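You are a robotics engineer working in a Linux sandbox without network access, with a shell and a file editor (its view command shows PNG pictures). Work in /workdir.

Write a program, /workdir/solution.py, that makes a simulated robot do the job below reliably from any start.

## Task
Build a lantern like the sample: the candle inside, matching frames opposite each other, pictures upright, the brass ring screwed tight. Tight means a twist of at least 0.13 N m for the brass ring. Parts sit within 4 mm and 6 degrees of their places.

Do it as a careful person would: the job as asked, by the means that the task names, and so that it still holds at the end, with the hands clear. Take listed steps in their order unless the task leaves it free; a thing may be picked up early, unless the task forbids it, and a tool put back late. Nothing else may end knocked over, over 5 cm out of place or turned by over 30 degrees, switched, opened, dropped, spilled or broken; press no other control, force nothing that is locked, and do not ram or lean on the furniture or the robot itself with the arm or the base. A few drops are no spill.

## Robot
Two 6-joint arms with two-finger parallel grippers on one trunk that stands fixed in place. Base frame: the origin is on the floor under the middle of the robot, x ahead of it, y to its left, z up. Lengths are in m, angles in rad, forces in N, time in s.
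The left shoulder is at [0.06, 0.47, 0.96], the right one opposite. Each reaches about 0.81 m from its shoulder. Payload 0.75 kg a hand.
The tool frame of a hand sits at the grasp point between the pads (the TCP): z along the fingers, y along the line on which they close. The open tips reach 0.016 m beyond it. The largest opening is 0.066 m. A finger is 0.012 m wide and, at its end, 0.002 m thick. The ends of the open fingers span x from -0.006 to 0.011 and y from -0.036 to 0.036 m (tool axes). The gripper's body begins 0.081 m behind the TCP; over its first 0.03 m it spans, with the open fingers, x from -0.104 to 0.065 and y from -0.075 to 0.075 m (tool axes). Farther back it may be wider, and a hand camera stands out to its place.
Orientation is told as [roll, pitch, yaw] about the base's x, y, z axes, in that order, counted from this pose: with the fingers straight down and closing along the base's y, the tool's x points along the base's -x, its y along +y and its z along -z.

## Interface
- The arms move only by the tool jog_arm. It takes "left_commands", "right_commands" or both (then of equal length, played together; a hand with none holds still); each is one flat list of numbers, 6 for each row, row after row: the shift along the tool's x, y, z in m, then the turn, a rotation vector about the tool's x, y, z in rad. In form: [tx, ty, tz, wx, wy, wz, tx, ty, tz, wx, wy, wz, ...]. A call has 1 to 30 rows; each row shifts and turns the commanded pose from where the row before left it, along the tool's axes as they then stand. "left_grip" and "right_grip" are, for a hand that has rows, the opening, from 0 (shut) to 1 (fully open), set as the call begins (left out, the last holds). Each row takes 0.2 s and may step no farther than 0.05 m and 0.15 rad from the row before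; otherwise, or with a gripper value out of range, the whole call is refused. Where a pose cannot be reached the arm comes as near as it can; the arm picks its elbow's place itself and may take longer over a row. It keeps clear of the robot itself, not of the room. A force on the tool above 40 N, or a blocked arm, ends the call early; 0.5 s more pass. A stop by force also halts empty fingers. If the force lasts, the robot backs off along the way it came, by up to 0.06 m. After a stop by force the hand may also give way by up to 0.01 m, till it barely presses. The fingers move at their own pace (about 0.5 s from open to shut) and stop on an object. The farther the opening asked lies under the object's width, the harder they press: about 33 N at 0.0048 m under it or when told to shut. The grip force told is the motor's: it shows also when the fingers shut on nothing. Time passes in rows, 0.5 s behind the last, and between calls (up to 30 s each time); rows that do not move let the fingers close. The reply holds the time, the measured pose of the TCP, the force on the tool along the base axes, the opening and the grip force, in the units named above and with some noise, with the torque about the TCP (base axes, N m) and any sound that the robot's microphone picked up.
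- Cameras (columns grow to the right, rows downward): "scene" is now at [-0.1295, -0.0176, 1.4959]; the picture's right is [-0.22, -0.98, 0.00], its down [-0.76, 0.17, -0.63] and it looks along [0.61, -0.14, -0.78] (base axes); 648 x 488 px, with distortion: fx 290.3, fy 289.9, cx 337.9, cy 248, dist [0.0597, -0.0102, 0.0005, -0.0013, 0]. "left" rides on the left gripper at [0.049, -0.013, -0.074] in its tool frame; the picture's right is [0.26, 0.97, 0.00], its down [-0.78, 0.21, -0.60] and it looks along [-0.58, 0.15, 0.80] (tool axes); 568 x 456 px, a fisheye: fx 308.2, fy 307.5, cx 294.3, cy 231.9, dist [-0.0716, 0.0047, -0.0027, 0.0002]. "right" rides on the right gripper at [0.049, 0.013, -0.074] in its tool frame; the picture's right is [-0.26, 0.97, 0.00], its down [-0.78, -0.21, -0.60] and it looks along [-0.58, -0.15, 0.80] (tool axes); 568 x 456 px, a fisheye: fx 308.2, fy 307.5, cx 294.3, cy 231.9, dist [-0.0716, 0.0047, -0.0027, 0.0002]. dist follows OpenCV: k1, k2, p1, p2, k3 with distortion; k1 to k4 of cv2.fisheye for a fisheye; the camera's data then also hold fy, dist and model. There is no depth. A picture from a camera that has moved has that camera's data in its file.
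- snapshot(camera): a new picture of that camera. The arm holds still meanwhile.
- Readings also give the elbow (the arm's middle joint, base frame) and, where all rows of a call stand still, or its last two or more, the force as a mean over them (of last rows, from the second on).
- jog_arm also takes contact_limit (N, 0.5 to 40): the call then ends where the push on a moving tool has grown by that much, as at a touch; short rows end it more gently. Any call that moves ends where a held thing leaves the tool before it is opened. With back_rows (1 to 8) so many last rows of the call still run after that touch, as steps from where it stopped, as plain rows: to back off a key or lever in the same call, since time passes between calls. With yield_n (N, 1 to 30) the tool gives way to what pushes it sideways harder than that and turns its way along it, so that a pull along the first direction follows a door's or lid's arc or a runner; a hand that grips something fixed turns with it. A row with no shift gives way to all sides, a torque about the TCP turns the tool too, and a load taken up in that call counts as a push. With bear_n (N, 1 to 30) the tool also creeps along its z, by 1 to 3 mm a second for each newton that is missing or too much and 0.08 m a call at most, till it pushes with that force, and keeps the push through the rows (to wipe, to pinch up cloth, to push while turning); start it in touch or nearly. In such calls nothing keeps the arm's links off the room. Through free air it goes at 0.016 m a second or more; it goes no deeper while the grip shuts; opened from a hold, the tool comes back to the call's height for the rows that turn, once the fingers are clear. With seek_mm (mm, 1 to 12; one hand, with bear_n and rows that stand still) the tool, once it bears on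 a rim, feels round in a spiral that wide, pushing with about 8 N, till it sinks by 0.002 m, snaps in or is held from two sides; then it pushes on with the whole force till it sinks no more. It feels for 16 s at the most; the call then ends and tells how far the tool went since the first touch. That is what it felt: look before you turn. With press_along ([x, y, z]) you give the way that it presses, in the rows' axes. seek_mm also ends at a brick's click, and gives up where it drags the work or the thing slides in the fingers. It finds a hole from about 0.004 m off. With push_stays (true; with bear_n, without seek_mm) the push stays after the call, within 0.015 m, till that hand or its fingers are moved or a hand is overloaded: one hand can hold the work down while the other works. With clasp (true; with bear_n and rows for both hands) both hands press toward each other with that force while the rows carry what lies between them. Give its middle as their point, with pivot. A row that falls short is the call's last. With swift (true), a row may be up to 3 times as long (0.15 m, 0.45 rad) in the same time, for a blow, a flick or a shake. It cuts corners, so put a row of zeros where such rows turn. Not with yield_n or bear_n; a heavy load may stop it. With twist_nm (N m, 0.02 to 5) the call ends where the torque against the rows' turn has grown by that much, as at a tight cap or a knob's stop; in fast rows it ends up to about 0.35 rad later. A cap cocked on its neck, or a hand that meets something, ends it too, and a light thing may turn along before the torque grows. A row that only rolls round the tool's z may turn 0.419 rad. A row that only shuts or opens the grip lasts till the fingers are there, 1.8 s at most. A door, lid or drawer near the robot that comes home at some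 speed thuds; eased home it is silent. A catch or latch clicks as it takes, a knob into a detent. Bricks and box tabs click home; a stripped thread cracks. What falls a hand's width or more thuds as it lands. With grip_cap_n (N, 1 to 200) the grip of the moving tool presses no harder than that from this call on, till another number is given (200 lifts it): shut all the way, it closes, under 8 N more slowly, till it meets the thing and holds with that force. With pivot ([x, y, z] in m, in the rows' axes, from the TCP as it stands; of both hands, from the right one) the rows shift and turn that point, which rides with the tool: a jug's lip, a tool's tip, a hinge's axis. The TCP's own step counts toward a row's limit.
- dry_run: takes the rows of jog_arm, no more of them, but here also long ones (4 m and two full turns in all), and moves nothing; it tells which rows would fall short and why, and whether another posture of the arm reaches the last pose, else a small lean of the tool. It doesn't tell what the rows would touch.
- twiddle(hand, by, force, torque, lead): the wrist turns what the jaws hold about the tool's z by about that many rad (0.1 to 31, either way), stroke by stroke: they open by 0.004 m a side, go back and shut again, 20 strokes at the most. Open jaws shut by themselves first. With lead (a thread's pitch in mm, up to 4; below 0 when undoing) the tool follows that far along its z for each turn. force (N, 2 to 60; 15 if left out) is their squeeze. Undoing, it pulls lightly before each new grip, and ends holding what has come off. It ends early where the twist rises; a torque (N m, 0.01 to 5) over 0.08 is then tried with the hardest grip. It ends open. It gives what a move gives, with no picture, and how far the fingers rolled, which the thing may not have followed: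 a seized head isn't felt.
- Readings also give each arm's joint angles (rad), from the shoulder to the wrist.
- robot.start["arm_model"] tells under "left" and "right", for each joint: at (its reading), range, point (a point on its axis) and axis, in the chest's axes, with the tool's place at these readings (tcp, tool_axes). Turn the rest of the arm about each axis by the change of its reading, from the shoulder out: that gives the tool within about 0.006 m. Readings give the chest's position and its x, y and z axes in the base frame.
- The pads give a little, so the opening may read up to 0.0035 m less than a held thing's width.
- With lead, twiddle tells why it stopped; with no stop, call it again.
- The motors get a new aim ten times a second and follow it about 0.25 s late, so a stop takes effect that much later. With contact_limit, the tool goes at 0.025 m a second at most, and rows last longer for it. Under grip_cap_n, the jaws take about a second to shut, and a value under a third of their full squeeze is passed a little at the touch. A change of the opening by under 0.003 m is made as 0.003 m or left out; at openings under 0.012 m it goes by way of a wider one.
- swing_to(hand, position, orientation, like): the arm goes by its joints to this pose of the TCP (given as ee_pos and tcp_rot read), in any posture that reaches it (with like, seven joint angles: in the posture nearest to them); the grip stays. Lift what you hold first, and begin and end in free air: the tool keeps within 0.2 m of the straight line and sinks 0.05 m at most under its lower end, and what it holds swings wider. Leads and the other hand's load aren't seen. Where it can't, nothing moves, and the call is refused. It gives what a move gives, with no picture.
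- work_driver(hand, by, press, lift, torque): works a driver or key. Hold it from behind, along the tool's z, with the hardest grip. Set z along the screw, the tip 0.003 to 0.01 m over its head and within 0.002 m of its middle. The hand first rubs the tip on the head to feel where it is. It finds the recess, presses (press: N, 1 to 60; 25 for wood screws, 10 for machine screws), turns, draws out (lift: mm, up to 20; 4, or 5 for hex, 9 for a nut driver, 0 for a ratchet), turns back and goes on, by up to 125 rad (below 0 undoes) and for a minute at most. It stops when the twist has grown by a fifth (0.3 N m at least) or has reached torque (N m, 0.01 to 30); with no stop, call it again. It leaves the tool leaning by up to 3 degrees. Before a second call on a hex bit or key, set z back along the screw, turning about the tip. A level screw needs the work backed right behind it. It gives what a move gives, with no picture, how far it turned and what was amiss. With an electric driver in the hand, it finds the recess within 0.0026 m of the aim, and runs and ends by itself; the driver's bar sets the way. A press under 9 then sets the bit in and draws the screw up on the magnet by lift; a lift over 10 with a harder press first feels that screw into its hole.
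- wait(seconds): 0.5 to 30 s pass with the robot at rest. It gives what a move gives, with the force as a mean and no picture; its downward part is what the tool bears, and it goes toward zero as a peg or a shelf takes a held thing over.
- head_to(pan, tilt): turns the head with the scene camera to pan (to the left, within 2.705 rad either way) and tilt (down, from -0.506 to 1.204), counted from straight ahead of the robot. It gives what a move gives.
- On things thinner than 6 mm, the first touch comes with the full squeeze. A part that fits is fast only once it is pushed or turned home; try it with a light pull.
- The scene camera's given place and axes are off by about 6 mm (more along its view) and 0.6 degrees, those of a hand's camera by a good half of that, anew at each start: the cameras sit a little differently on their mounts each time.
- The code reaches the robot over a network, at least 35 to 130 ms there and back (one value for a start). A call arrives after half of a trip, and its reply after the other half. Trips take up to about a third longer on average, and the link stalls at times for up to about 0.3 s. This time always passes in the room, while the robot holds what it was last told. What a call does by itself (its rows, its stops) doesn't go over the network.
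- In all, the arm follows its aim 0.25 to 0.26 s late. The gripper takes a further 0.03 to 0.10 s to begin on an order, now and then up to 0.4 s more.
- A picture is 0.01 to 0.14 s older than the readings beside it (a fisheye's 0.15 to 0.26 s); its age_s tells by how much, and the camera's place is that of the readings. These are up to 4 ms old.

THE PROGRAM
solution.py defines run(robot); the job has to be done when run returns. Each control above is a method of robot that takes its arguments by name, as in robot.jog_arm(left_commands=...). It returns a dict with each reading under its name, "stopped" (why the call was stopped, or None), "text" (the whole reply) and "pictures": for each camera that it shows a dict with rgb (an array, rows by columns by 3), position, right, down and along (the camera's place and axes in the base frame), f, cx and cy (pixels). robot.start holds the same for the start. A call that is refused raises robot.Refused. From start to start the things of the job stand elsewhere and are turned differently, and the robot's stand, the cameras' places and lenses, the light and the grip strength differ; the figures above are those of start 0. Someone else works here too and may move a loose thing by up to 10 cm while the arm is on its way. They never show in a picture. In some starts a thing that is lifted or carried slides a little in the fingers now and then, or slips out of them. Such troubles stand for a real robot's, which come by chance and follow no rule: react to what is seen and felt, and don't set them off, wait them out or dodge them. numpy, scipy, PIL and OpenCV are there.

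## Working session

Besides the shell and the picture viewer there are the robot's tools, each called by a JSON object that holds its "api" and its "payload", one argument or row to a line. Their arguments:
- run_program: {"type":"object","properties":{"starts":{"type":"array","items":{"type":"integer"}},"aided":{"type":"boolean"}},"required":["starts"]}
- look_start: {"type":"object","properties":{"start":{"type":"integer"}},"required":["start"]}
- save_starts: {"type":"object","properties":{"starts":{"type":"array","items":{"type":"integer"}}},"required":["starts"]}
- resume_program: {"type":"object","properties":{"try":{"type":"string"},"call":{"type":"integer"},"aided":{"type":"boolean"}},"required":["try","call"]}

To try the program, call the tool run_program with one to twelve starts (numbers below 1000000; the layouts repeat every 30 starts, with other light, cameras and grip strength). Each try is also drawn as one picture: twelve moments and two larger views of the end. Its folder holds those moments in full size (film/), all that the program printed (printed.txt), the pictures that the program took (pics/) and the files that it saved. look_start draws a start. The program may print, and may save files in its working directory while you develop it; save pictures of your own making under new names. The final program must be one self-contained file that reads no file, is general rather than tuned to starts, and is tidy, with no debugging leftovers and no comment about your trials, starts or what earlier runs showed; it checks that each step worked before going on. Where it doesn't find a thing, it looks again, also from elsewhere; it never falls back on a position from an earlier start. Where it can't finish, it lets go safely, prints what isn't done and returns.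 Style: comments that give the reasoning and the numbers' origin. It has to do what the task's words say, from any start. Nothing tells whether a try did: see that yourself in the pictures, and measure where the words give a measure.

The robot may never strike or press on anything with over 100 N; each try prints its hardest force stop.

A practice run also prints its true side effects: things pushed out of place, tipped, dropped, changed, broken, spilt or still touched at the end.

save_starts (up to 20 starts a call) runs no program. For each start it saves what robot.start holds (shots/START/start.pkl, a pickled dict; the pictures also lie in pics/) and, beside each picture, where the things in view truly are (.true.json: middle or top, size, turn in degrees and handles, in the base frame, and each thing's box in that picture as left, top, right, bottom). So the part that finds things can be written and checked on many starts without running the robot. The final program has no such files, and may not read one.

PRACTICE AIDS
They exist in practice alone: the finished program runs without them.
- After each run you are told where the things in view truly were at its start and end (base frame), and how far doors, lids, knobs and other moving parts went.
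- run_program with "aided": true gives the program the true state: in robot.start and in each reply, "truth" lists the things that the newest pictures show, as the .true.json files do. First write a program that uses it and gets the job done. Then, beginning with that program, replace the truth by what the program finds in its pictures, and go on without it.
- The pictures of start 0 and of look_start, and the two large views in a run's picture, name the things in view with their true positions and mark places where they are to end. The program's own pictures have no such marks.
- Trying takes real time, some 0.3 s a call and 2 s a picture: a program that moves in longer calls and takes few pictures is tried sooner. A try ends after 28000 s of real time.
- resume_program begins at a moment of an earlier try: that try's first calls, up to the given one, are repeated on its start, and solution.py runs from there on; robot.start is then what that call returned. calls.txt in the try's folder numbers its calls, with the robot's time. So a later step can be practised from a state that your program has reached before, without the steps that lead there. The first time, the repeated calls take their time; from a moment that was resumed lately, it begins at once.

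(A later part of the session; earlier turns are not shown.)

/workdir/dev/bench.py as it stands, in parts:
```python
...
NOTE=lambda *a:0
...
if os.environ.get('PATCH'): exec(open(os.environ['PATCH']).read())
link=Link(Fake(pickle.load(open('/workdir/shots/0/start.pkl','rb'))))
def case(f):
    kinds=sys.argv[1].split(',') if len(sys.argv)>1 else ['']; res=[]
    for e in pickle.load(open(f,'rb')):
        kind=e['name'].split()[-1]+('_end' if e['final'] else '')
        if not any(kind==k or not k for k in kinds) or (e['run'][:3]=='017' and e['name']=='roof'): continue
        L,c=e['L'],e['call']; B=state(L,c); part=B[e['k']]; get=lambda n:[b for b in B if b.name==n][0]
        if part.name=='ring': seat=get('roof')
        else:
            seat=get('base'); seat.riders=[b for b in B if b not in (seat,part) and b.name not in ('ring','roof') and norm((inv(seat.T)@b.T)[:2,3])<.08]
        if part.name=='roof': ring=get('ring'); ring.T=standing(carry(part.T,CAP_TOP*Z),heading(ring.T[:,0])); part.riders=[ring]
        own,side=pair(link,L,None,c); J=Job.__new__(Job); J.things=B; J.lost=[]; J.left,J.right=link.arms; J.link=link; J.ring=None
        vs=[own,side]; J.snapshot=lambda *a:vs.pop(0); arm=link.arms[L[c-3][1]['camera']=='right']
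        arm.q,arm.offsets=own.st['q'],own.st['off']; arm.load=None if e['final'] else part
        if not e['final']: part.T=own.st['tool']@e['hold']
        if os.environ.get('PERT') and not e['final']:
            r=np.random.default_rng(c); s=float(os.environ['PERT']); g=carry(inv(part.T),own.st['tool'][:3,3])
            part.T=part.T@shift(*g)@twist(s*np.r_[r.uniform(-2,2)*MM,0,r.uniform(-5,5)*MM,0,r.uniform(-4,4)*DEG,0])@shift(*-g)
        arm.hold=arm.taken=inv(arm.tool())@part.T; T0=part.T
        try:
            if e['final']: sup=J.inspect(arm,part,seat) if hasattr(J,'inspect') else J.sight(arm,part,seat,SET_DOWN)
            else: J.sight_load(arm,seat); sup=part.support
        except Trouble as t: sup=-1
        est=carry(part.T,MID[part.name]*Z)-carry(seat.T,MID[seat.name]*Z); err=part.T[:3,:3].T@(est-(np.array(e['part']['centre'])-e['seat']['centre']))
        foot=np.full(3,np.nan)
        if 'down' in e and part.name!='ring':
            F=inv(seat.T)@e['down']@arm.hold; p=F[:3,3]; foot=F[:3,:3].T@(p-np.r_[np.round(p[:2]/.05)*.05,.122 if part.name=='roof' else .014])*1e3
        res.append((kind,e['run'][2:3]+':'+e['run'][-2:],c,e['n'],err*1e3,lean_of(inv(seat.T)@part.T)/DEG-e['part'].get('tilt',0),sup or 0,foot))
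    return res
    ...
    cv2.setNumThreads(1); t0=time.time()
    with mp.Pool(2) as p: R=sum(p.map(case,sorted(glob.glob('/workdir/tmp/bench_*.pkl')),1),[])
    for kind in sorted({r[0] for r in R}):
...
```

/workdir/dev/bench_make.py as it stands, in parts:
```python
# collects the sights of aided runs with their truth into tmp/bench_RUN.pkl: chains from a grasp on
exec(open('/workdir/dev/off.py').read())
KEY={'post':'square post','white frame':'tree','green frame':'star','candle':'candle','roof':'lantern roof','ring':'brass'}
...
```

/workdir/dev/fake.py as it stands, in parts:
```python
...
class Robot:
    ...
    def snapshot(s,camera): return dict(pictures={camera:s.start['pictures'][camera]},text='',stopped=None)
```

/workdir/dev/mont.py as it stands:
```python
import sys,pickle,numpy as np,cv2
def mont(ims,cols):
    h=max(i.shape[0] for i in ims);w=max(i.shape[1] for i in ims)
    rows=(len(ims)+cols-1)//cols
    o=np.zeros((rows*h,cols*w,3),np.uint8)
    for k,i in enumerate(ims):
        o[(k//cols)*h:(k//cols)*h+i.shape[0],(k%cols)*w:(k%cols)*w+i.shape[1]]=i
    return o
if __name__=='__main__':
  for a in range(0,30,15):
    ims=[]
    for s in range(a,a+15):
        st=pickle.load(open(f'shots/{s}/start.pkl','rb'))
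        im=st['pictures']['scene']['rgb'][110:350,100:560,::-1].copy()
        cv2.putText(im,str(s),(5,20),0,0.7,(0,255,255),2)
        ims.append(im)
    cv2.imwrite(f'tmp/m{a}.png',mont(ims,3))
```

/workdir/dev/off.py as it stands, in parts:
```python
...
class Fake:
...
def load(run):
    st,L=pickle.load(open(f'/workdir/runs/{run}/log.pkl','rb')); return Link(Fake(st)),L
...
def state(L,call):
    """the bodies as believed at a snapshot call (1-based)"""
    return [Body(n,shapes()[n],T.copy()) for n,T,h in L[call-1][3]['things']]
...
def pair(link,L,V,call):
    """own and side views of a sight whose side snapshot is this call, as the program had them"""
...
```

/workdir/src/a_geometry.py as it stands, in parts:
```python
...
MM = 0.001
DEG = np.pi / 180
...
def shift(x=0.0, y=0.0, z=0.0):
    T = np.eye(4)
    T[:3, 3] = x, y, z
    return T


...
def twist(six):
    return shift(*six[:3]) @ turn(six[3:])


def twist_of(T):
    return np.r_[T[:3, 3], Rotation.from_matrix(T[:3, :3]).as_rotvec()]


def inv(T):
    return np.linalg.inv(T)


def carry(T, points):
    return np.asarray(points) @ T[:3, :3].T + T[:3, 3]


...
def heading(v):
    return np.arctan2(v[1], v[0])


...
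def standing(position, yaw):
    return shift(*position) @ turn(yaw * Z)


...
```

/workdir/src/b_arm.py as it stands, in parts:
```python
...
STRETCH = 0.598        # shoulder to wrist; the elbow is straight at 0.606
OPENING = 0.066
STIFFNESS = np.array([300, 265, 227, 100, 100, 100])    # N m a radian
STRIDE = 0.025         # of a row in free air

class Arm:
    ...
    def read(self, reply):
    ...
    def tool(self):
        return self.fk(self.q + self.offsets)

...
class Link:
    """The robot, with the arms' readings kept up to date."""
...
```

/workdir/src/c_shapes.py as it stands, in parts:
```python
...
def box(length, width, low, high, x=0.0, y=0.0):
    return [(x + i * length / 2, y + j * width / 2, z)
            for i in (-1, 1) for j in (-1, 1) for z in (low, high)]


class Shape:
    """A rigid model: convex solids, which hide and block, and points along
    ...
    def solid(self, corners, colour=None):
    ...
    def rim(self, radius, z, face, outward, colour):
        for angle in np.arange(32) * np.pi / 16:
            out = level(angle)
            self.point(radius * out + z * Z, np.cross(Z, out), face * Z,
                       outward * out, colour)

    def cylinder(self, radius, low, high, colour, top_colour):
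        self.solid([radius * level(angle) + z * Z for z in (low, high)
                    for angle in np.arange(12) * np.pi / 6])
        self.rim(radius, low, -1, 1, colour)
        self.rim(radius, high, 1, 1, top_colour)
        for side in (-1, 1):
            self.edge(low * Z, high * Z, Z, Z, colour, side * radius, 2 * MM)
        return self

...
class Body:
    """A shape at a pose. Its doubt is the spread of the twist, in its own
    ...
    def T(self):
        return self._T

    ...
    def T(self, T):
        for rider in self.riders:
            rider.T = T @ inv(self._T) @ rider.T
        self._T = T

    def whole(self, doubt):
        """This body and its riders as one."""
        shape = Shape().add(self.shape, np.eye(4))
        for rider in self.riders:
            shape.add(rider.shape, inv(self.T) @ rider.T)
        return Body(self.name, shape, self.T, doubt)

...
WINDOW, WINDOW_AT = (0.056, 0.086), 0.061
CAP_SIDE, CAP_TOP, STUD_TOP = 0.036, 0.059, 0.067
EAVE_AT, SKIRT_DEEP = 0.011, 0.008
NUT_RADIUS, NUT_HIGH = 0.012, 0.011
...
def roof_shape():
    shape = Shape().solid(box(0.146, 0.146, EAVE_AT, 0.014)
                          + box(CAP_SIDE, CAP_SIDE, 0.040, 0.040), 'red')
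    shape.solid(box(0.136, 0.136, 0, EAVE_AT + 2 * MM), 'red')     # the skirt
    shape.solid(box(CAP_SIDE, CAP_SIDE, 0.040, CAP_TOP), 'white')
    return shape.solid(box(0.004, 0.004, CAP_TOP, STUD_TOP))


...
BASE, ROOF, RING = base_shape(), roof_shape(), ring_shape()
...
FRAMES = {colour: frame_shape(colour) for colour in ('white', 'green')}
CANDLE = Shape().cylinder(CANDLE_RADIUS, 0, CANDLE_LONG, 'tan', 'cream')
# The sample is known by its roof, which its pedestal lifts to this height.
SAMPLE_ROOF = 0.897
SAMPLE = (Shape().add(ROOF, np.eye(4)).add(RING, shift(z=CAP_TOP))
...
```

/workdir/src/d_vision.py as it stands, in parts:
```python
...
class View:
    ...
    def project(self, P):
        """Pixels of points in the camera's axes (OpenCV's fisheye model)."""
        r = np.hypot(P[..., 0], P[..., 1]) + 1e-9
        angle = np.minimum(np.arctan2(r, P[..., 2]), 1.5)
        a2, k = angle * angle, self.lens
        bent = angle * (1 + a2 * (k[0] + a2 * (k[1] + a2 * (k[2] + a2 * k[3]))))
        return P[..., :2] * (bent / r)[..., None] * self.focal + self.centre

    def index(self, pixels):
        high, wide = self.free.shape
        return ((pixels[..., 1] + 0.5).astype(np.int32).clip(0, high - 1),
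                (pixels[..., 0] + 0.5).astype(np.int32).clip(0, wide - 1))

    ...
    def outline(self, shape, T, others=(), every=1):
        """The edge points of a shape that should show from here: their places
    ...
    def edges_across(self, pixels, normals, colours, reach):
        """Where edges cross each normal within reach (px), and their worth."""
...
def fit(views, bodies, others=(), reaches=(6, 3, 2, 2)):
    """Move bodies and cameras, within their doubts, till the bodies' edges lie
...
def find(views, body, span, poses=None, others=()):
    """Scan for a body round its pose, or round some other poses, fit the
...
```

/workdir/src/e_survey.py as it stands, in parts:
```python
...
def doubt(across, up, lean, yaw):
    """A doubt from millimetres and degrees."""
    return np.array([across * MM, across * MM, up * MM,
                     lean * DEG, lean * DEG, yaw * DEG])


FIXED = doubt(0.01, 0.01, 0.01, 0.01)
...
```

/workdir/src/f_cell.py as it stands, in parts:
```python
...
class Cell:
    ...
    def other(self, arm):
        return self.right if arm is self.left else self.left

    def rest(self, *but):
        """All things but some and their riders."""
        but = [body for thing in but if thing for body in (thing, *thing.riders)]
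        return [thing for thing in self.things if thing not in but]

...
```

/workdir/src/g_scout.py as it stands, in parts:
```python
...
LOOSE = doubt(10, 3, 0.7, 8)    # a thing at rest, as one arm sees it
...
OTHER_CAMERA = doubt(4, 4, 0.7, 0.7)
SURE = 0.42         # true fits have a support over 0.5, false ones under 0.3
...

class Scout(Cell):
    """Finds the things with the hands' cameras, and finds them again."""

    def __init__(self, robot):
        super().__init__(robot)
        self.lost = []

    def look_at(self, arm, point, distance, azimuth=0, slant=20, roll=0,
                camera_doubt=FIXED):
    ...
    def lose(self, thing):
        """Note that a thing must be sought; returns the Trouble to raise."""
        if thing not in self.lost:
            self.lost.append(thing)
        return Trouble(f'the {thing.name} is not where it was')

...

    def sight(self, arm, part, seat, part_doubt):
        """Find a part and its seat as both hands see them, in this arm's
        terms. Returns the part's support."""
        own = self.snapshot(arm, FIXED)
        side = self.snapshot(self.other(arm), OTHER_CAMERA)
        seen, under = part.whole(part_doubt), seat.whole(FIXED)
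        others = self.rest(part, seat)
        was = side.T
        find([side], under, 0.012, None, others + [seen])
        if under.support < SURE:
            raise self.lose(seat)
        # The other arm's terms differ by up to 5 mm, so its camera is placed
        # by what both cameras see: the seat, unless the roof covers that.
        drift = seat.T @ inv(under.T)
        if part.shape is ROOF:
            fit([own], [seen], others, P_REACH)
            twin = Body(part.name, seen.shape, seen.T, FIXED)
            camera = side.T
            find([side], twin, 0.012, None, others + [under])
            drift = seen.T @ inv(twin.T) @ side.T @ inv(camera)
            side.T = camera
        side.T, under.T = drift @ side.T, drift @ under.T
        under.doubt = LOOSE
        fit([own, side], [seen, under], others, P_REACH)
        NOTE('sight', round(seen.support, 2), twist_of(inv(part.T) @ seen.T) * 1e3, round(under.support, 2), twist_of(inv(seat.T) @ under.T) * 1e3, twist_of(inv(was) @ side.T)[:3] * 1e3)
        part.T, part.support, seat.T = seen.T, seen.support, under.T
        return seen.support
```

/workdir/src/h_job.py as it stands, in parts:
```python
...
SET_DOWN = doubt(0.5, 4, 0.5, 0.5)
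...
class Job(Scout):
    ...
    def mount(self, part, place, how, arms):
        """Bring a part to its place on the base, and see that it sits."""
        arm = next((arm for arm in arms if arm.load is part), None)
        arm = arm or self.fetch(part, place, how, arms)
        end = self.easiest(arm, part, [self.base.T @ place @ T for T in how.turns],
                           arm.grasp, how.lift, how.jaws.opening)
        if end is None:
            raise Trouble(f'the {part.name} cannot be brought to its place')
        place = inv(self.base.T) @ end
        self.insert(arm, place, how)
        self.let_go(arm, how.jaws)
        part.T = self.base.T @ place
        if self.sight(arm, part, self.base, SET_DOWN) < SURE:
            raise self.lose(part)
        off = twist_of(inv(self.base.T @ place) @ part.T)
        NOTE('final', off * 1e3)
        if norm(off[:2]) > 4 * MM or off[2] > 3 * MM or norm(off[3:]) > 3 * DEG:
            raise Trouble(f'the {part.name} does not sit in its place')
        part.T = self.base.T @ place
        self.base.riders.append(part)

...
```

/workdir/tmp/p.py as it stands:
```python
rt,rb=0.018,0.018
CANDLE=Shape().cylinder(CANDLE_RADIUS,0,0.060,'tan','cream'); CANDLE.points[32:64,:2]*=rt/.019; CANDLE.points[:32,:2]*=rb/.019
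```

View /workdir/tmp/a.png

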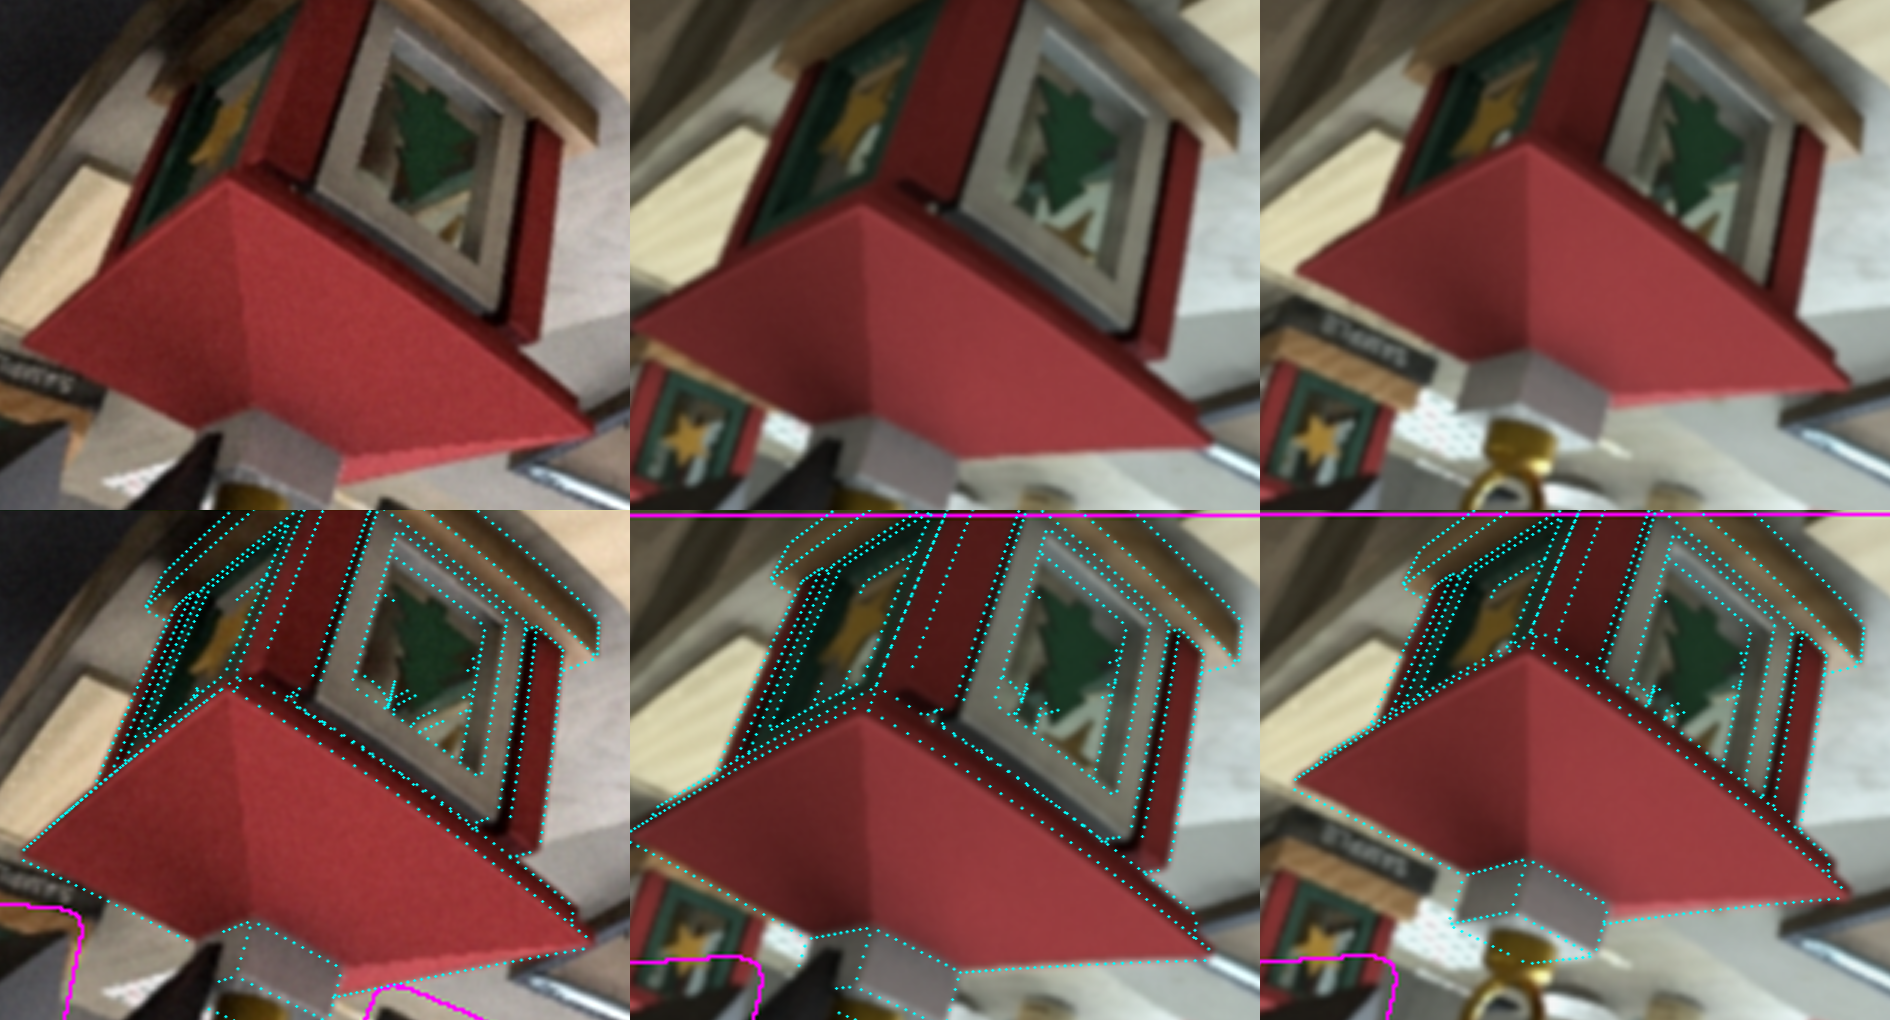

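```bash
cd /workdir; export OMP_NUM_THREADS=1; python3 - <<'E'
def sub(f,a,b):
    s=open(f).read(); assert s.count(a)==1,(f,a,s.count(a)); open(f,'w').write(s.replace(a,b))
c='src/c_shapes.py'
sub(c,"def cylinder(self, radius, low, high, colour, top_colour):","def cylinder(self, radius, low, high, colour, top_colour, bevel=0.0):")
sub(c,"self.rim(radius, high, 1, 1, top_colour)","self.rim(radius - bevel, high, 1, 1, top_colour)")
sub(c,"'tan', 'cream')","'tan', 'cream', 1 * MM)")
g='src/g_scout.py'
sub(g,"        seen, under = part.whole(part_doubt), seat.whole(FIXED)\n","        if P_LEVEL: seat.T = standing(seat.T[:3, 3], heading(seat.T[:, 0]))\n        seen, under = part.whole(part_doubt), seat.whole(FIXED)\n")
sub(g,"        was = side.T\n","        was = side.T\n        side.doubt = P_PRE\n")
sub(g,"        under.doubt = LOOSE\n","        under.doubt, side.doubt = P_SEAT, P_CAM\n")
sub(g,"SURE = ","P_LEVEL, P_PRE, P_SEAT, P_CAM = 1, OTHER_CAMERA, LOOSE, OTHER_CAMERA\nSURE = ")
E
for p in "P_LEVEL=0" "pass" "P_PRE=doubt(4,4,.01,.01)" "P_PRE=doubt(4,4,.01,.01);P_CAM=doubt(4,4,.2,.2);P_SEAT=doubt(10,3,.2,8)" "P_PRE=doubt(4,4,.01,.01);P_CAM=doubt(1.5,1.5,.1,.1);P_SEAT=doubt(3,1,.1,3)" "P_PRE=doubt(4,4,.2,.2);P_CAM=doubt(4,4,.2,.2);P_SEAT=doubt(10,3,.1,8)"; do echo "$p" | tee tmp/p.py; V=0 PATCH=tmp/p.py python3 dev/bench.py roof,roof_end | head -2; done
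```

```text
P_LEVEL=0
roof       n  6 rms [2.49 1.09 1.67] meanz -0.69 tilt 0.81 sup 0.75 0.73 bad 4 foot [0.44 0.19 1.22] [0.8 0.3 2.1]
roof_end   n  3 rms [1.66 1.63 1.45] meanz -0.87 tilt 1.39 sup 0.82 0.78 bad 2 foot [0. 0. 0.] [0. 0. 0.]
pass
roof       n  6 rms [2.3  1.11 1.71] meanz -0.66 tilt 0.74 sup 0.75 0.73 bad 4 foot [0.39 0.14 1.24] [0.6 0.2 2.1]
roof_end   n  3 rms [1.6  1.93 1.55] meanz -1.11 tilt 0.78 sup 0.82 0.78 bad 2 foot [0. 0. 0.] [0. 0. 0.]
P_PRE=doubt(4,4,.01,.01)
roof       n  6 rms [1.85 1.46 1.68] meanz -0.7 tilt 0.52 sup 0.75 0.71 bad 4 foot [0.37 0.13 1.24] [0.6 0.2 2.1]
roof_end   n  3 rms [1.64 2.03 1.59] meanz -1.18 tilt 0.29 sup 0.82 0.78 bad 2 foot [0. 0. 0.] [0. 0. 0.]
P_PRE=doubt(4,4,.01,.01);P_CAM=doubt(4,4,.2,.2);P_SEAT=doubt(10,3,.2,8)
roof       n  6 rms [3.71 2.34 1.49] meanz -1.46 tilt 0.56 sup 0.73 0.69 bad 6 foot [0.85 0.15 1.2 ] [1.5 0.2 2.1]
roof_end   n  3 rms [2.98 2.19 1.78] meanz -1.47 tilt 0.19 sup 0.81 0.76 bad 3 foot [0. 0. 0.] [0. 0. 0.]
P_PRE=doubt(4,4,.01,.01);P_CAM=doubt(1.5,1.5,.1,.1);P_SEAT=doubt(3,1,.1,3)
roof       n  6 rms [3.73 2.17 1.37] meanz -1.33 tilt 0.55 sup 0.73 0.68 bad 6 foot [0.79 0.08 1.26] [1.3 0.1 2.2]
roof_end   n  3 rms [2.89 2.07 1.66] meanz -0.95 tilt 0.24 sup 0.80 0.74 bad 2 foot [0. 0. 0.] [0. 0. 0.]
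P_PRE=doubt(4,4,.2,.2);P_CAM=doubt(4,4,.2,.2);P_SEAT=doubt(10,3,.1,8)
roof       n  6 rms [2.84 2.34 1.41] meanz -1.36 tilt 0.51 sup 0.74 0.70 bad 6 foot [0.63 0.11 1.24] [1.1 0.2 2.1]
roof_end   n  3 rms [2.26 2.37 1.71] meanz -1.38 tilt 0.11 sup 0.81 0.77 bad 3 foot [0. 0. 0.] [0. 0. 0.]
```

```bash
cd /workdir; cat dev/tune.py | head -60
```

```text
def tune(name,make,x,lo,hi,groups,dbt,steps=(2,1,.5,.25),**k):
    """groups: list of (T, views)"""
    x=np.array(x,float); bs=[]; ims=[]
    for T,views in groups:
        b=Body(name,make(*x*MM),T,dbt); find(views,b,.012,np.array([-4,0,4])*DEG,reach=8); bs.append(b)
    def score(x,keep=False):
        sh=make(*x*MM); s=0; n_=0
        for (T,views),b in zip(groups,bs):
            T0=b.T; b.shape=sh
            for v in views: v.T=v.T0.copy()
            b.T=standing([*b.T[:2,3],T[2,3]],0)@np.block([[b.T[:3,:3],np.zeros((3,1))],[np.zeros((1,3)),1]])
            fit(views,[b],reach=6)
            for v in views:
                Pp,u,n,c=v.outline(sh,b.T); f=v.free[v.index(u)]>0; at,w=v.edges_across(u[f],n[f],c[f],5)
                e=((w/.2).clip(0,1)/(1+(at/1.0)**2)).max(1); s+=np.mean([e[c[f]==cc].mean() for cc in set(c[f])]); n_+=1
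            if not keep: b.T=T0
        return s/n_
    best=score(x,True)
    for st in steps:
        for rep in range(2):
            for i in range(len(x)):
                for d in (st,-st):
                    y=x.copy(); y[i]+=d
                    if not lo[i]<=y[i]<=hi[i]: continue
                    s=score(y)
                    if s>best+1e-4: x=y; best=score(x,True); break
    print(name,x,score(x,True))
    for (T,views),b in zip(groups,bs):
        print('   ',(b.T[:3,3]-T[:3,3])*1e3,round(b.support,2),[(twist_of(inv(v.T0)@v.T)*1e3).round(1).tolist() for v in views[:2]]); ims+=[draw(v,[b],gamma=.7,**k) for v in views]
    return ims
```

```bash
cd /workdir; export OMP_NUM_THREADS=1; cat > tmp/w.py <<'E'
# joint least squares for the roof's measures over many views (own + side), each view free in pose
exec(open('/workdir/dev/off.py').read())
link=Link(Fake(pickle.load(open('/workdir/shots/0/start.pkl','rb'))))
names='eave_lo eave_hi skirt skirt_lo top_side cap_lo cap cap_hi'.split()
def make(x):
    el,eh,sk,sl,ts,cl,cs,ch=np.array(x)*MM
    s=Shape().solid(box(.146,.146,el,eh)+box(ts,ts,cl,cl),'red'); s.solid(box(sk,sk,sl,el+.002),'red'); s.solid(box(cs,cs,cl,ch),'white'); return s
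def moved(P,x0,x):
    """where model points go when the measures change"""
    el,eh,sk,sl,ts,cl,cs,ch=np.array(x0)*MM; n=np.array(x)*MM; Q=P.copy(); r=abs(P[:,:2]).max(1); z=P[:,2]
    skirt=(abs(r-sk/2)<1e-5)&(z<el-1e-5); cap=(abs(r-cs/2)<1e-5)&(z>cl-1e-5); rest=~skirt&~cap
    Q[skirt,:2]*=n[2]/sk; Q[skirt,2]=np.interp(z[skirt],[sl,el],[n[3],n[0]])
    Q[cap,:2]*=n[6]/cs; Q[cap,2]=np.interp(z[cap],[cl,ch],[n[5],n[7]])
    Q[rest,2]=np.interp(z[rest],[el,eh,cl],[n[0],n[1],n[5]]); Q[rest,:2]*=(np.interp(z[rest],[eh,cl],[.073,n[4]/2])/r[rest])[:,None]
    return Q
cases=[]
for f in sorted(glob.glob('/workdir/tmp/bench_*.pkl')):
    for e in pickle.load(open(f,'rb')):
        if e['name']=='ring' or (e['name']=='roof' and e['run'][:3]!='017'):
            B=state(e['L'],e['call']); roof=[b for b in B if b.name=='roof'][0]; ring=[b for b in B if b.name=='ring'][0]
            if e['name']=='roof': ring.T=standing(carry(roof.T,CAP_TOP*Z),heading(ring.T[:,0]))
            for v in pair(link,e['L'],None,e['call']): v.doubt=FIXED; cases.append((v,Body('r',ROOF,roof.T,doubt(10,10,2,5)),[ring]))
x=np.array([11,14,136,0,36,40,36,59.])
for it in range(4):
    S=make(x); H=np.eye(9)*1e-2; H[1,1]=1e6; H[4,4]=1e6; g=np.zeros(9); sup=[]
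    for v,b,o in cases:
        b.shape=S; find([v],b,.012 if it==0 else 0,None,o); sup.append(b.support)
        P,u,n,c,sh=v.outline(S,b.T,o); f=v.free[v.index(u)]>0; P,u,n,c,sh=P[f],u[f],n[f],c[f],sh[f]
        at,w=v.edges_across(u,n,c,2); pull=w*np.exp(-.5*(at/1.)**2); tot=pull.sum(1)+1e-9; r=(pull*at).sum(1)/tot; W=sh*tot/(tot+.15)
        M=inv(v.T)@b.T; d=lambda Q:((v.project(carry(M,Q))-u)*n).sum(1)
        A=np.column_stack([d(moved(P,x,x+.1*e))/.1 for e in np.eye(8)]+[np.ones(len(P))]); Jp=np.column_stack([d(carry(twist(e*1e-4),P))/1e-4 for e in np.eye(6)])
        K=np.linalg.solve(Jp.T@(Jp*W[:,None])+np.eye(6)*100,(Jp*W[:,None]).T); A2=A-Jp@(K@A); r2=r-Jp@(K@r)
        H+=A2.T@(A2*W[:,None]); g+=A2.T@(W*r2)
    dx=np.linalg.solve(H,g); x=x+1.5*dx[:8]; print(dict(zip(names,x.round(2))),'bias',dx[8].round(2),'sup',np.mean(sup).round(3),len(cases))
E
python3 tmp/w.py 2>&1 | sed 's/np.float64//g'
```

```text
{'eave_lo': (14.18), 'eave_hi': (14.0), 'skirt': (134.18), 'skirt_lo': (1.49), 'top_side': (36.0), 'cap_lo': (40.62), 'cap': (35.61), 'cap_hi': (59.35)} bias 0.17 sup 0.838 46
{'eave_lo': (14.39), 'eave_hi': (14.0), 'skirt': (134.83), 'skirt_lo': (1.26), 'top_side': (36.0), 'cap_lo': (40.21), 'cap': (35.66), 'cap_hi': (59.12)} bias 0.12 sup 0.852 46
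{'eave_lo': (14.22), 'eave_hi': (14.0), 'skirt': (135.42), 'skirt_lo': (1.33), 'top_side': (36.0), 'cap_lo': (40.11), 'cap': (35.54), 'cap_hi': (58.92)} bias 0.12 sup 0.855 46
{'eave_lo': (13.95), 'eave_hi': (14.0), 'skirt': (135.92), 'skirt_lo': (1.43), 'top_side': (36.0), 'cap_lo': (39.96), 'cap': (35.59), 'cap_hi': (58.81)} bias 0.12 sup 0.856 46
```

```bash
cd /workdir; export OMP_NUM_THREADS=1; python3 - <<'E'
def sub(f,a,b):
    s=open(f).read(); assert s.count(a)==1,(f,a,s.count(a)); open(f,'w').write(s.replace(a,b))
c='src/c_shapes.py'
sub(c,"0.036, 0.059, 0.067","0.0357, 0.0578, 0.066")
sub(c,"EAVE_AT, SKIRT_DEEP = 0.011, 0.008","EAVE_AT, CAP_AT, SKIRT_DEEP = 0.0128, 0.0388, 0.008")
sub(c,"""box(0.146, 0.146, EAVE_AT, 0.014)
                          + box(CAP_SIDE, CAP_SIDE, 0.040, 0.040), 'red')""","""box(0.146, 0.146, EAVE_AT, EAVE_AT)
                          + box(CAP_SIDE, CAP_SIDE, CAP_AT, CAP_AT), 'red')""")
sub(c,"EAVE_AT + 2 * MM","EAVE_AT + 1 * MM")
sub(c,"CAP_SIDE, 0.040, CAP_TOP","CAP_SIDE, CAP_AT, CAP_TOP")
sub(c,"SAMPLE_ROOF = 0.897","SAMPLE_ROOF = 0.898")
E
for p in "pass" "P_PRE=doubt(4,4,.01,.01)" "P_PRE=doubt(4,4,.01,.01);P_CAM=doubt(4,4,.3,.3);P_SEAT=doubt(10,3,.3,8)" "P_PRE=doubt(4,4,.3,.3);P_CAM=doubt(4,4,.3,.3);P_SEAT=doubt(10,3,.3,8)"; do echo "$p" | tee tmp/p.py; V=0 PATCH=tmp/p.py python3 dev/bench.py roof,roof_end,ring | head -3; done
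```

```text
pass
ring       n 14 rms [0.53 0.61 0.38] meanz -0.02 tilt 0.43 sup 0.71 0.67 bad 0 foot [0. 0. 0.] [0. 0. 0.]
roof       n  6 rms [1.75 0.66 1.91] meanz 1.15 tilt 0.65 sup 0.78 0.76 bad 1 foot [2.07 1.55 2.64] [2.8 2.1 4.1]
roof_end   n  3 rms [2.02 1.49 1.9 ] meanz 1.38 tilt 0.43 sup 0.82 0.79 bad 2 foot [0. 0. 0.] [0. 0. 0.]
P_PRE=doubt(4,4,.01,.01)
ring       n 14 rms [0.55 0.61 0.37] meanz 0.01 tilt 0.45 sup 0.70 0.66 bad 0 foot [0. 0. 0.] [0. 0. 0.]
roof       n  6 rms [1.4  0.57 1.93] meanz 1.15 tilt 0.65 sup 0.78 0.75 bad 1 foot [2.07 1.56 2.66] [2.9 2.1 4.1]
roof_end   n  3 rms [1.61 1.23 1.81] meanz 1.4 tilt 0.18 sup 0.82 0.78 bad 1 foot [0. 0. 0.] [0. 0. 0.]
P_PRE=doubt(4,4,.01,.01);P_CAM=doubt(4,4,.3,.3);P_SEAT=doubt(10,3,.3,8)
ring       n 14 rms [0.51 0.62 0.38] meanz 0.07 tilt 0.48 sup 0.70 0.65 bad 0 foot [0. 0. 0.] [0. 0. 0.]
roof       n  6 rms [0.53 0.51 2.06] meanz 1.23 tilt 0.63 sup 0.77 0.74 bad 1 foot [2.12 1.62 2.77] [2.9 2.2 4.1]
roof_end   n  3 rms [1.2  1.04 1.78] meanz 1.43 tilt 0.17 sup 0.82 0.78 bad 1 foot [0. 0. 0.] [0. 0. 0.]
P_PRE=doubt(4,4,.3,.3);P_CAM=doubt(4,4,.3,.3);P_SEAT=doubt(10,3,.3,8)
ring       n 14 rms [0.51 0.63 0.36] meanz 0.03 tilt 0.49 sup 0.70 0.65 bad 0 foot [0. 0. 0.] [0. 0. 0.]
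roof       n  6 rms [0.93 0.51 2.31] meanz 1.35 tilt 0.71 sup 0.77 0.75 bad 1 foot [2.11 1.56 2.74] [2.8 2.1 4.1]
roof_end   n  3 rms [1.72 1.35 1.82] meanz 1.31 tilt 0.23 sup 0.82 0.78 bad 2 foot [0. 0. 0.] [0. 0. 0.]
```

```bash
cd /workdir; export OMP_NUM_THREADS=1; python3 - <<'E'
def sub(f,a,b):
    s=open(f).read(); assert s.count(a)==1,(f,a,s.count(a)); open(f,'w').write(s.replace(a,b))
g='src/g_scout.py'
s=open(g).read(); i=s.index('    def sight(')
s=s[:i]+'''    def sight(self, arm, part, seat, part_doubt):
        """Find a part and its seat as both hands see them, in this arm's
        terms."""
        own = self.snapshot(arm, FIXED)
        side = self.snapshot(self.other(arm), doubt(4, 4, 0.01, 0.01))
        seat.T = standing(seat.T[:3, 3], heading(seat.T[:, 0]))
        seen, under = part.whole(part_doubt), seat.whole(FIXED)
        others = self.rest(part, seat)
        was = side.T
        find([side], under, 0.012, None, others + [seen])
        if under.support < SURE:
            raise self.lose(seat)
        # The other arm's terms differ by up to 5 mm, so its camera is placed
        # by what both cameras see: the seat, unless the roof covers that.
        drift = seat.T @ inv(under.T)
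        if part.shape is ROOF:
            follow([own], seen, others, arm)
            twin, camera = Body('roof', seen.shape, seen.T, FIXED), side.T
            find([side], twin, 0.012, None, others + [under])
            drift = seen.T @ inv(twin.T) @ side.T @ inv(camera)
            side.T = camera
        side.T, under.T = drift @ side.T, drift @ under.T
        under.doubt, side.doubt = P_SEAT, P_CAM
        fit([own, side], [under], others + [seen])
        side.doubt = P_FOLLOW
        follow([own, side], seen, others + [under], arm)
        side.doubt = P_CAM
        fit([own, side], [seen, under], others, P_LAST)
        NOTE('sight', round(seen.support, 2), twist_of(inv(part.T) @ seen.T) * 1e3, round(under.support, 2), twist_of(inv(seat.T) @ under.T) * 1e3, twist_of(inv(was) @ side.T)[:3] * 1e3)
        part.T, part.support, seat.T = seen.T, seen.support, under.T
'''
s=s.replace("P_LEVEL, P_PRE, P_SEAT, P_CAM = 1, OTHER_CAMERA, LOOSE, OTHER_CAMERA\n","P_SEAT, P_CAM, P_FOLLOW, P_LAST, P_GAIN = doubt(10,3,.3,8), doubt(4,4,.3,.3), doubt(1,1,.01,.01), (3,2,2), .04\n")
s=s.replace('''class Scout(Cell):''','''def follow(views, body, others, arm):
    """Fit a body that may have slid or swivelled between an arm's pads. Such
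    steps from its pose are taken for as long as they fit clearly better."""
    pads = arm.tool() @ shift(z=PADS_AT)
    steps = [twist(way * six) for way in (-1, 1) for six in (
        np.r_[5 * MM, 0, 0, 0, 0, 0], np.r_[0, 0, 5 * MM, 0, 0, 0],
        np.r_[0, 0, 0, 0, 5 * DEG, 0])]
    fit(views, [body], others)
    for _ in range(4):
        trial = Body(body.name, body.shape, body.T, body.doubt)
        find(views, trial, 0, [pads @ step @ inv(pads) @ body.T for step in steps],
             others)
        if trial.support < body.support + P_GAIN:
            break
        body.T, body.support = trial.T, trial.support


class Scout(Cell):''')
open(g,'w').write(s)
sub('src/b_arm.py',"OPENING = 0.066\n","OPENING = 0.066\nPADS_AT = 0.007        # the pads' middle, beyond the TCP\n")
sub('src/h_job.py',"""        if self.sight(arm, part, self.base, SET_DOWN) < SURE:
""","""        self.sight(arm, part, self.base, SET_DOWN)
        if part.support < SURE:
""")
sub('dev/bench.py',"sup=J.inspect(arm,part,seat) if hasattr(J,'inspect') else J.sight(arm,part,seat,SET_DOWN)","J.sight(arm,part,seat,SET_DOWN); sup=part.support")
E
echo pass > tmp/p.py; V=8 python3 dev/bench.py; PERT=2 V=4 python3 dev/bench.py candle,frame,post,ring,roof
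```

```text
candle     n 16 rms [0.41 0.45 0.67] meanz -0.41 tilt 0.68 sup 0.56 0.49 bad 0 foot [0.45 0.38 0.59] [1.  0.6 0.9]
candle_end n  8 rms [0.55 0.53 0.25] meanz 0.03 tilt 0.69 sup 0.68 0.64 bad 0 foot [0. 0. 0.] [0. 0. 0.]
frame      n 38 rms [1.14 0.84 1.46] meanz 0.99 tilt 0.53 sup 0.69 0.56 bad 8 foot [0.89 1.6  1.39] [1.8 3.5 3.2]
     7:33 594 2 [ 0.2 -0.   2.5] -0.5 0.73 [nan nan nan]
     7:34 608 1 [-4.1 -3.8  3.4] -0.6 0.59 [nan nan nan]
     7:34 616 2 [-1.1 -0.9  3.6] 1.0 0.79 [ 0.4 -2.2  2.9]
     7:34 698 1 [2.4 0.6 1.5] -0.5 0.79 [nan nan nan]
     8:35 618 1 [-1.6 -1.1  1.2] 0.3 0.67 [nan nan nan]
     8:35 915 2 [ 2.1 -0.1 -0.2] -0.3 0.58 [nan nan nan]
     8:40 583 2 [-0.1 -0.5  3.1] 0.7 0.67 [ 1.3 -3.5  3.2]
     8:40 647 1 [0.3 0.3 2.7] -0.1 0.79 [nan nan nan]
frame_end  n 21 rms [1.01 0.45 1.01] meanz 0.28 tilt 1.96 sup 0.68 0.58 bad 2 foot [0. 0. 0.] [0. 0. 0.]
     7:33 651 3 [ 3.2  0.2 -2.2] 0.9 0.73 [nan nan nan]
     8:35 1046 15 [-2.2  0.4 -2.8] -8.7 0.61 [nan nan nan]
post       n 40 rms [0.52 0.46 0.6 ] meanz 0.28 tilt 0.31 sup 0.83 0.72 bad 0 foot [0.9  0.62 0.34] [2.4 1.  0.9]
post_end   n 20 rms [0.56 0.53 0.51] meanz 0.26 tilt 0.28 sup 0.83 0.74 bad 0 foot [0. 0. 0.] [0. 0. 0.]
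ring       n 14 rms [0.52 0.6  0.37] meanz 0.07 tilt 0.46 sup 0.70 0.66 bad 0 foot [0. 0. 0.] [0. 0. 0.]
roof       n  6 rms [0.98 0.52 0.81] meanz 0.66 tilt 0.64 sup 0.77 0.76 bad 1 foot [2.05 1.51 2.65] [2.8 2.  4.1]
     8:35 1107 2 [2.2 0.3 1.6] -0.1 0.76 [nan nan nan]
roof_end   n  3 rms [1.95 1.49 1.88] meanz 1.32 tilt 0.36 sup 0.82 0.78 bad 2 foot [0. 0. 0.] [0. 0. 0.]
     8:35 1128 4 [2.8 1.9 3.1] 0.5 0.78 [nan nan nan]
     8:40 735 3 [ 1.8 -1.   1. ] 0.3 0.83 [nan nan nan]
73 s
candle     n 16 rms [0.91 0.45 0.65] meanz -0.33 tilt 0.71 sup 0.55 0.42 bad 1 foot [2.05 0.45 0.64] [5.7 0.7 0.9]
     7:33 94 2 [-3.   0.3  0.2] 0.8 0.42 [-5.7  0.7  0.7]
frame      n 38 rms [1.17 0.92 3.69] meanz 0.53 tilt 0.94 sup 0.68 0.47 bad 13 foot [0.88 1.6  5.21] [ 1.8  3.5 18.1]
     7:33 594 2 [ 0.2 -0.   2.5] -0.5 0.72 [nan nan nan]
     7:34 608 1 [-4.1 -3.8  3.4] -0.6 0.59 [nan nan nan]
     7:34 616 2 [-1.1 -0.9  3.5] 1.0 0.78 [ 0.4 -2.2  2.9]
     7:34 652 2 [ 1.4  0.1 -7.3] 0.4 0.66 [nan nan nan]
post       n 40 rms [0.5  0.47 0.61] meanz 0.23 tilt 0.32 sup 0.83 0.72 bad 0 foot [0.91 0.61 0.36] [2.4 1.  0.9]
ring       n 14 rms [0.52 0.6  0.39] meanz 0.09 tilt 0.44 sup 0.70 0.67 bad 0 foot [0. 0. 0.] [0. 0. 0.]
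roof       n  6 rms [1.06 0.53 0.81] meanz 0.67 tilt 0.63 sup 0.78 0.76 bad 1 foot [2.04 1.53 2.66] [2.8 2.  4.1]
     8:35 1107 2 [2.2 0.4 1.6] -0.1 0.76 [nan nan nan]
57 s
```

```bash
cd /workdir
grep -n "P_[A-Z]*" src/*.py | cut -c1-150; sed -n '/def insert/,/def stand_ring/p' src/h_job.py
```

```text
src/c_shapes.py:141:CAP_SIDE, CAP_TOP, STUD_TOP = 0.0357, 0.0578, 0.066
src/c_shapes.py:142:EAVE_AT, CAP_AT, SKIRT_DEEP = 0.0128, 0.0388, 0.008
src/c_shapes.py:185:                          + box(CAP_SIDE, CAP_SIDE, CAP_AT, CAP_AT), 'red')
src/c_shapes.py:187:    shape.solid(box(CAP_SIDE, CAP_SIDE, CAP_AT, CAP_TOP), 'white')
src/c_shapes.py:188:    return shape.solid(box(0.004, 0.004, CAP_TOP, STUD_TOP))
src/c_shapes.py:237:SAMPLE = (Shape().add(ROOF, np.eye(4)).add(RING, shift(z=CAP_TOP))
src/d_vision.py:4:P_GRAZE, P_PX, P_MAX, P_REACH = 0, 4, 1.5, (10, 5, 3, 2, 2)
src/d_vision.py:145:                         crease | ((facing.max(1) > P_GRAZE) & (facing.min(1) < 0)))
src/d_vision.py:158:        shares = (norm(ahead - pixels) * 40 / P_PX).clip(0, P_MAX)
src/g_scout.py:9:P_SEAT, P_CAM, P_FOLLOW, P_LAST, P_GAIN = doubt(10,3,.3,8), doubt(4,4,.3,.3), doubt(1,1,.01,.01), (3,2,2), .04
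src/g_scout.py:42:        if trial.support < body.support + P_GAIN:
src/g_scout.py:225:        under.doubt, side.doubt = P_SEAT, P_CAM
src/g_scout.py:227:        side.doubt = P_FOLLOW
src/g_scout.py:229:        side.doubt = P_CAM
src/g_scout.py:230:        fit([own, side], [seen, under], others, P_LAST)
src/h_job.py:33:ROOF_HANDLING = Handling(tilted((0, 0, CAP_TOP)), QUARTERS, Jaws(0.056, 0.032, 0.039),
src/h_job.py:362:            height = (inv(roof.T) @ ring.T)[2, 3] - CAP_TOP
src/h_job.py:370:            ring.T = standing(carry(roof.T, (CAP_TOP + np.clip(height - 0.5 * MM, 0, 5 * MM)) * Z), heading(ring.T[:, 0]))
    def insert(self, arm, place, how):
        """Set the load into its place on the base. It is dabbed at the hole,
        each time after a new look, and pushed on only once it has sunk in."""
        deep = how.deep

        def pose(height):
            return self.base.T @ place @ shift(z=deep + height) @ inv(arm.hold)

        def foot():
            return twist_of(inv(self.base.T @ place @ shift(z=deep))
                            @ arm.tool() @ arm.hold)

        self.travel(arm, arm.above(pose(-deep), how.lift))
        self.watch(arm, carry(self.base.T @ place, how.watch[0] * Z),
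                   pose(-deep), *how.watch[1:])
        self.sight_load(arm, self.base)
        heights = np.r_[np.arange(how.lift - deep - 0.01, 0.025, -0.03), 0.018]
        arm.glide([arm.above(pose(-deep), deep + h) for h in heights], arm.hold)
        for dab in range(8):
            self.sight_load(arm, self.base)
            aside = spiral(dab)
            arm.glide([aside @ pose(h * MM) for h in (12, 7, 3)], arm.hold)
            NOTE('hover', foot() * 1e3)
            arm.move(aside @ pose(-4 * MM), step=1 * MM, rest=1)
            NOTE('try', dab, foot() * 1e3)
            if foot()[2] < -1.2 * MM:
                arm.move(pose(-deep / 2 - 2 * MM), step=2 * MM, rest=1)
                NOTE('half', foot() * 1e3)
            if foot()[2] < -0.3 * deep:
                arm.move(pose(-deep - 2 * MM), step=2 * MM, rest=1)
                NOTE('down', foot() * 1e3)
            if foot()[2] < -0.55 * deep:
                return
            arm.move(pose(0.018), step=0.006)
        raise Trouble(f'the {arm.load.name} does not go in')

    def mount(self, part, place, how, arms):
        """Bring a part to its place on the base, and see that it sits."""
        arm = next((arm for arm in arms if arm.load is part), None)
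        arm = arm or self.fetch(part, place, how, arms)
        end = self.easiest(arm, part, [self.base.T @ place @ T for T in how.turns],
                           arm.grasp, how.lift, how.jaws.opening)
        if end is None:
            raise Trouble(f'the {part.name} cannot be brought to its place')
        place = inv(self.base.T) @ end
        self.insert(arm, place, how)
        self.let_go(arm, how.jaws)
        part.T = self.base.T @ place
        self.sight(arm, part, self.base, SET_DOWN)
        if part.support < SURE:
            raise self.lose(part)
        off = twist_of(inv(self.base.T @ place) @ part.T)
        NOTE('final', off * 1e3)
        if norm(off[:2]) > 4 * MM or off[2] > 3 * MM or norm(off[3:]) > 3 * DEG:
            raise Trouble(f'the {part.name} does not sit in its place')
        part.T = self.base.T @ place
        self.base.riders.append(part)

    def stand_ring(self, spot):
```

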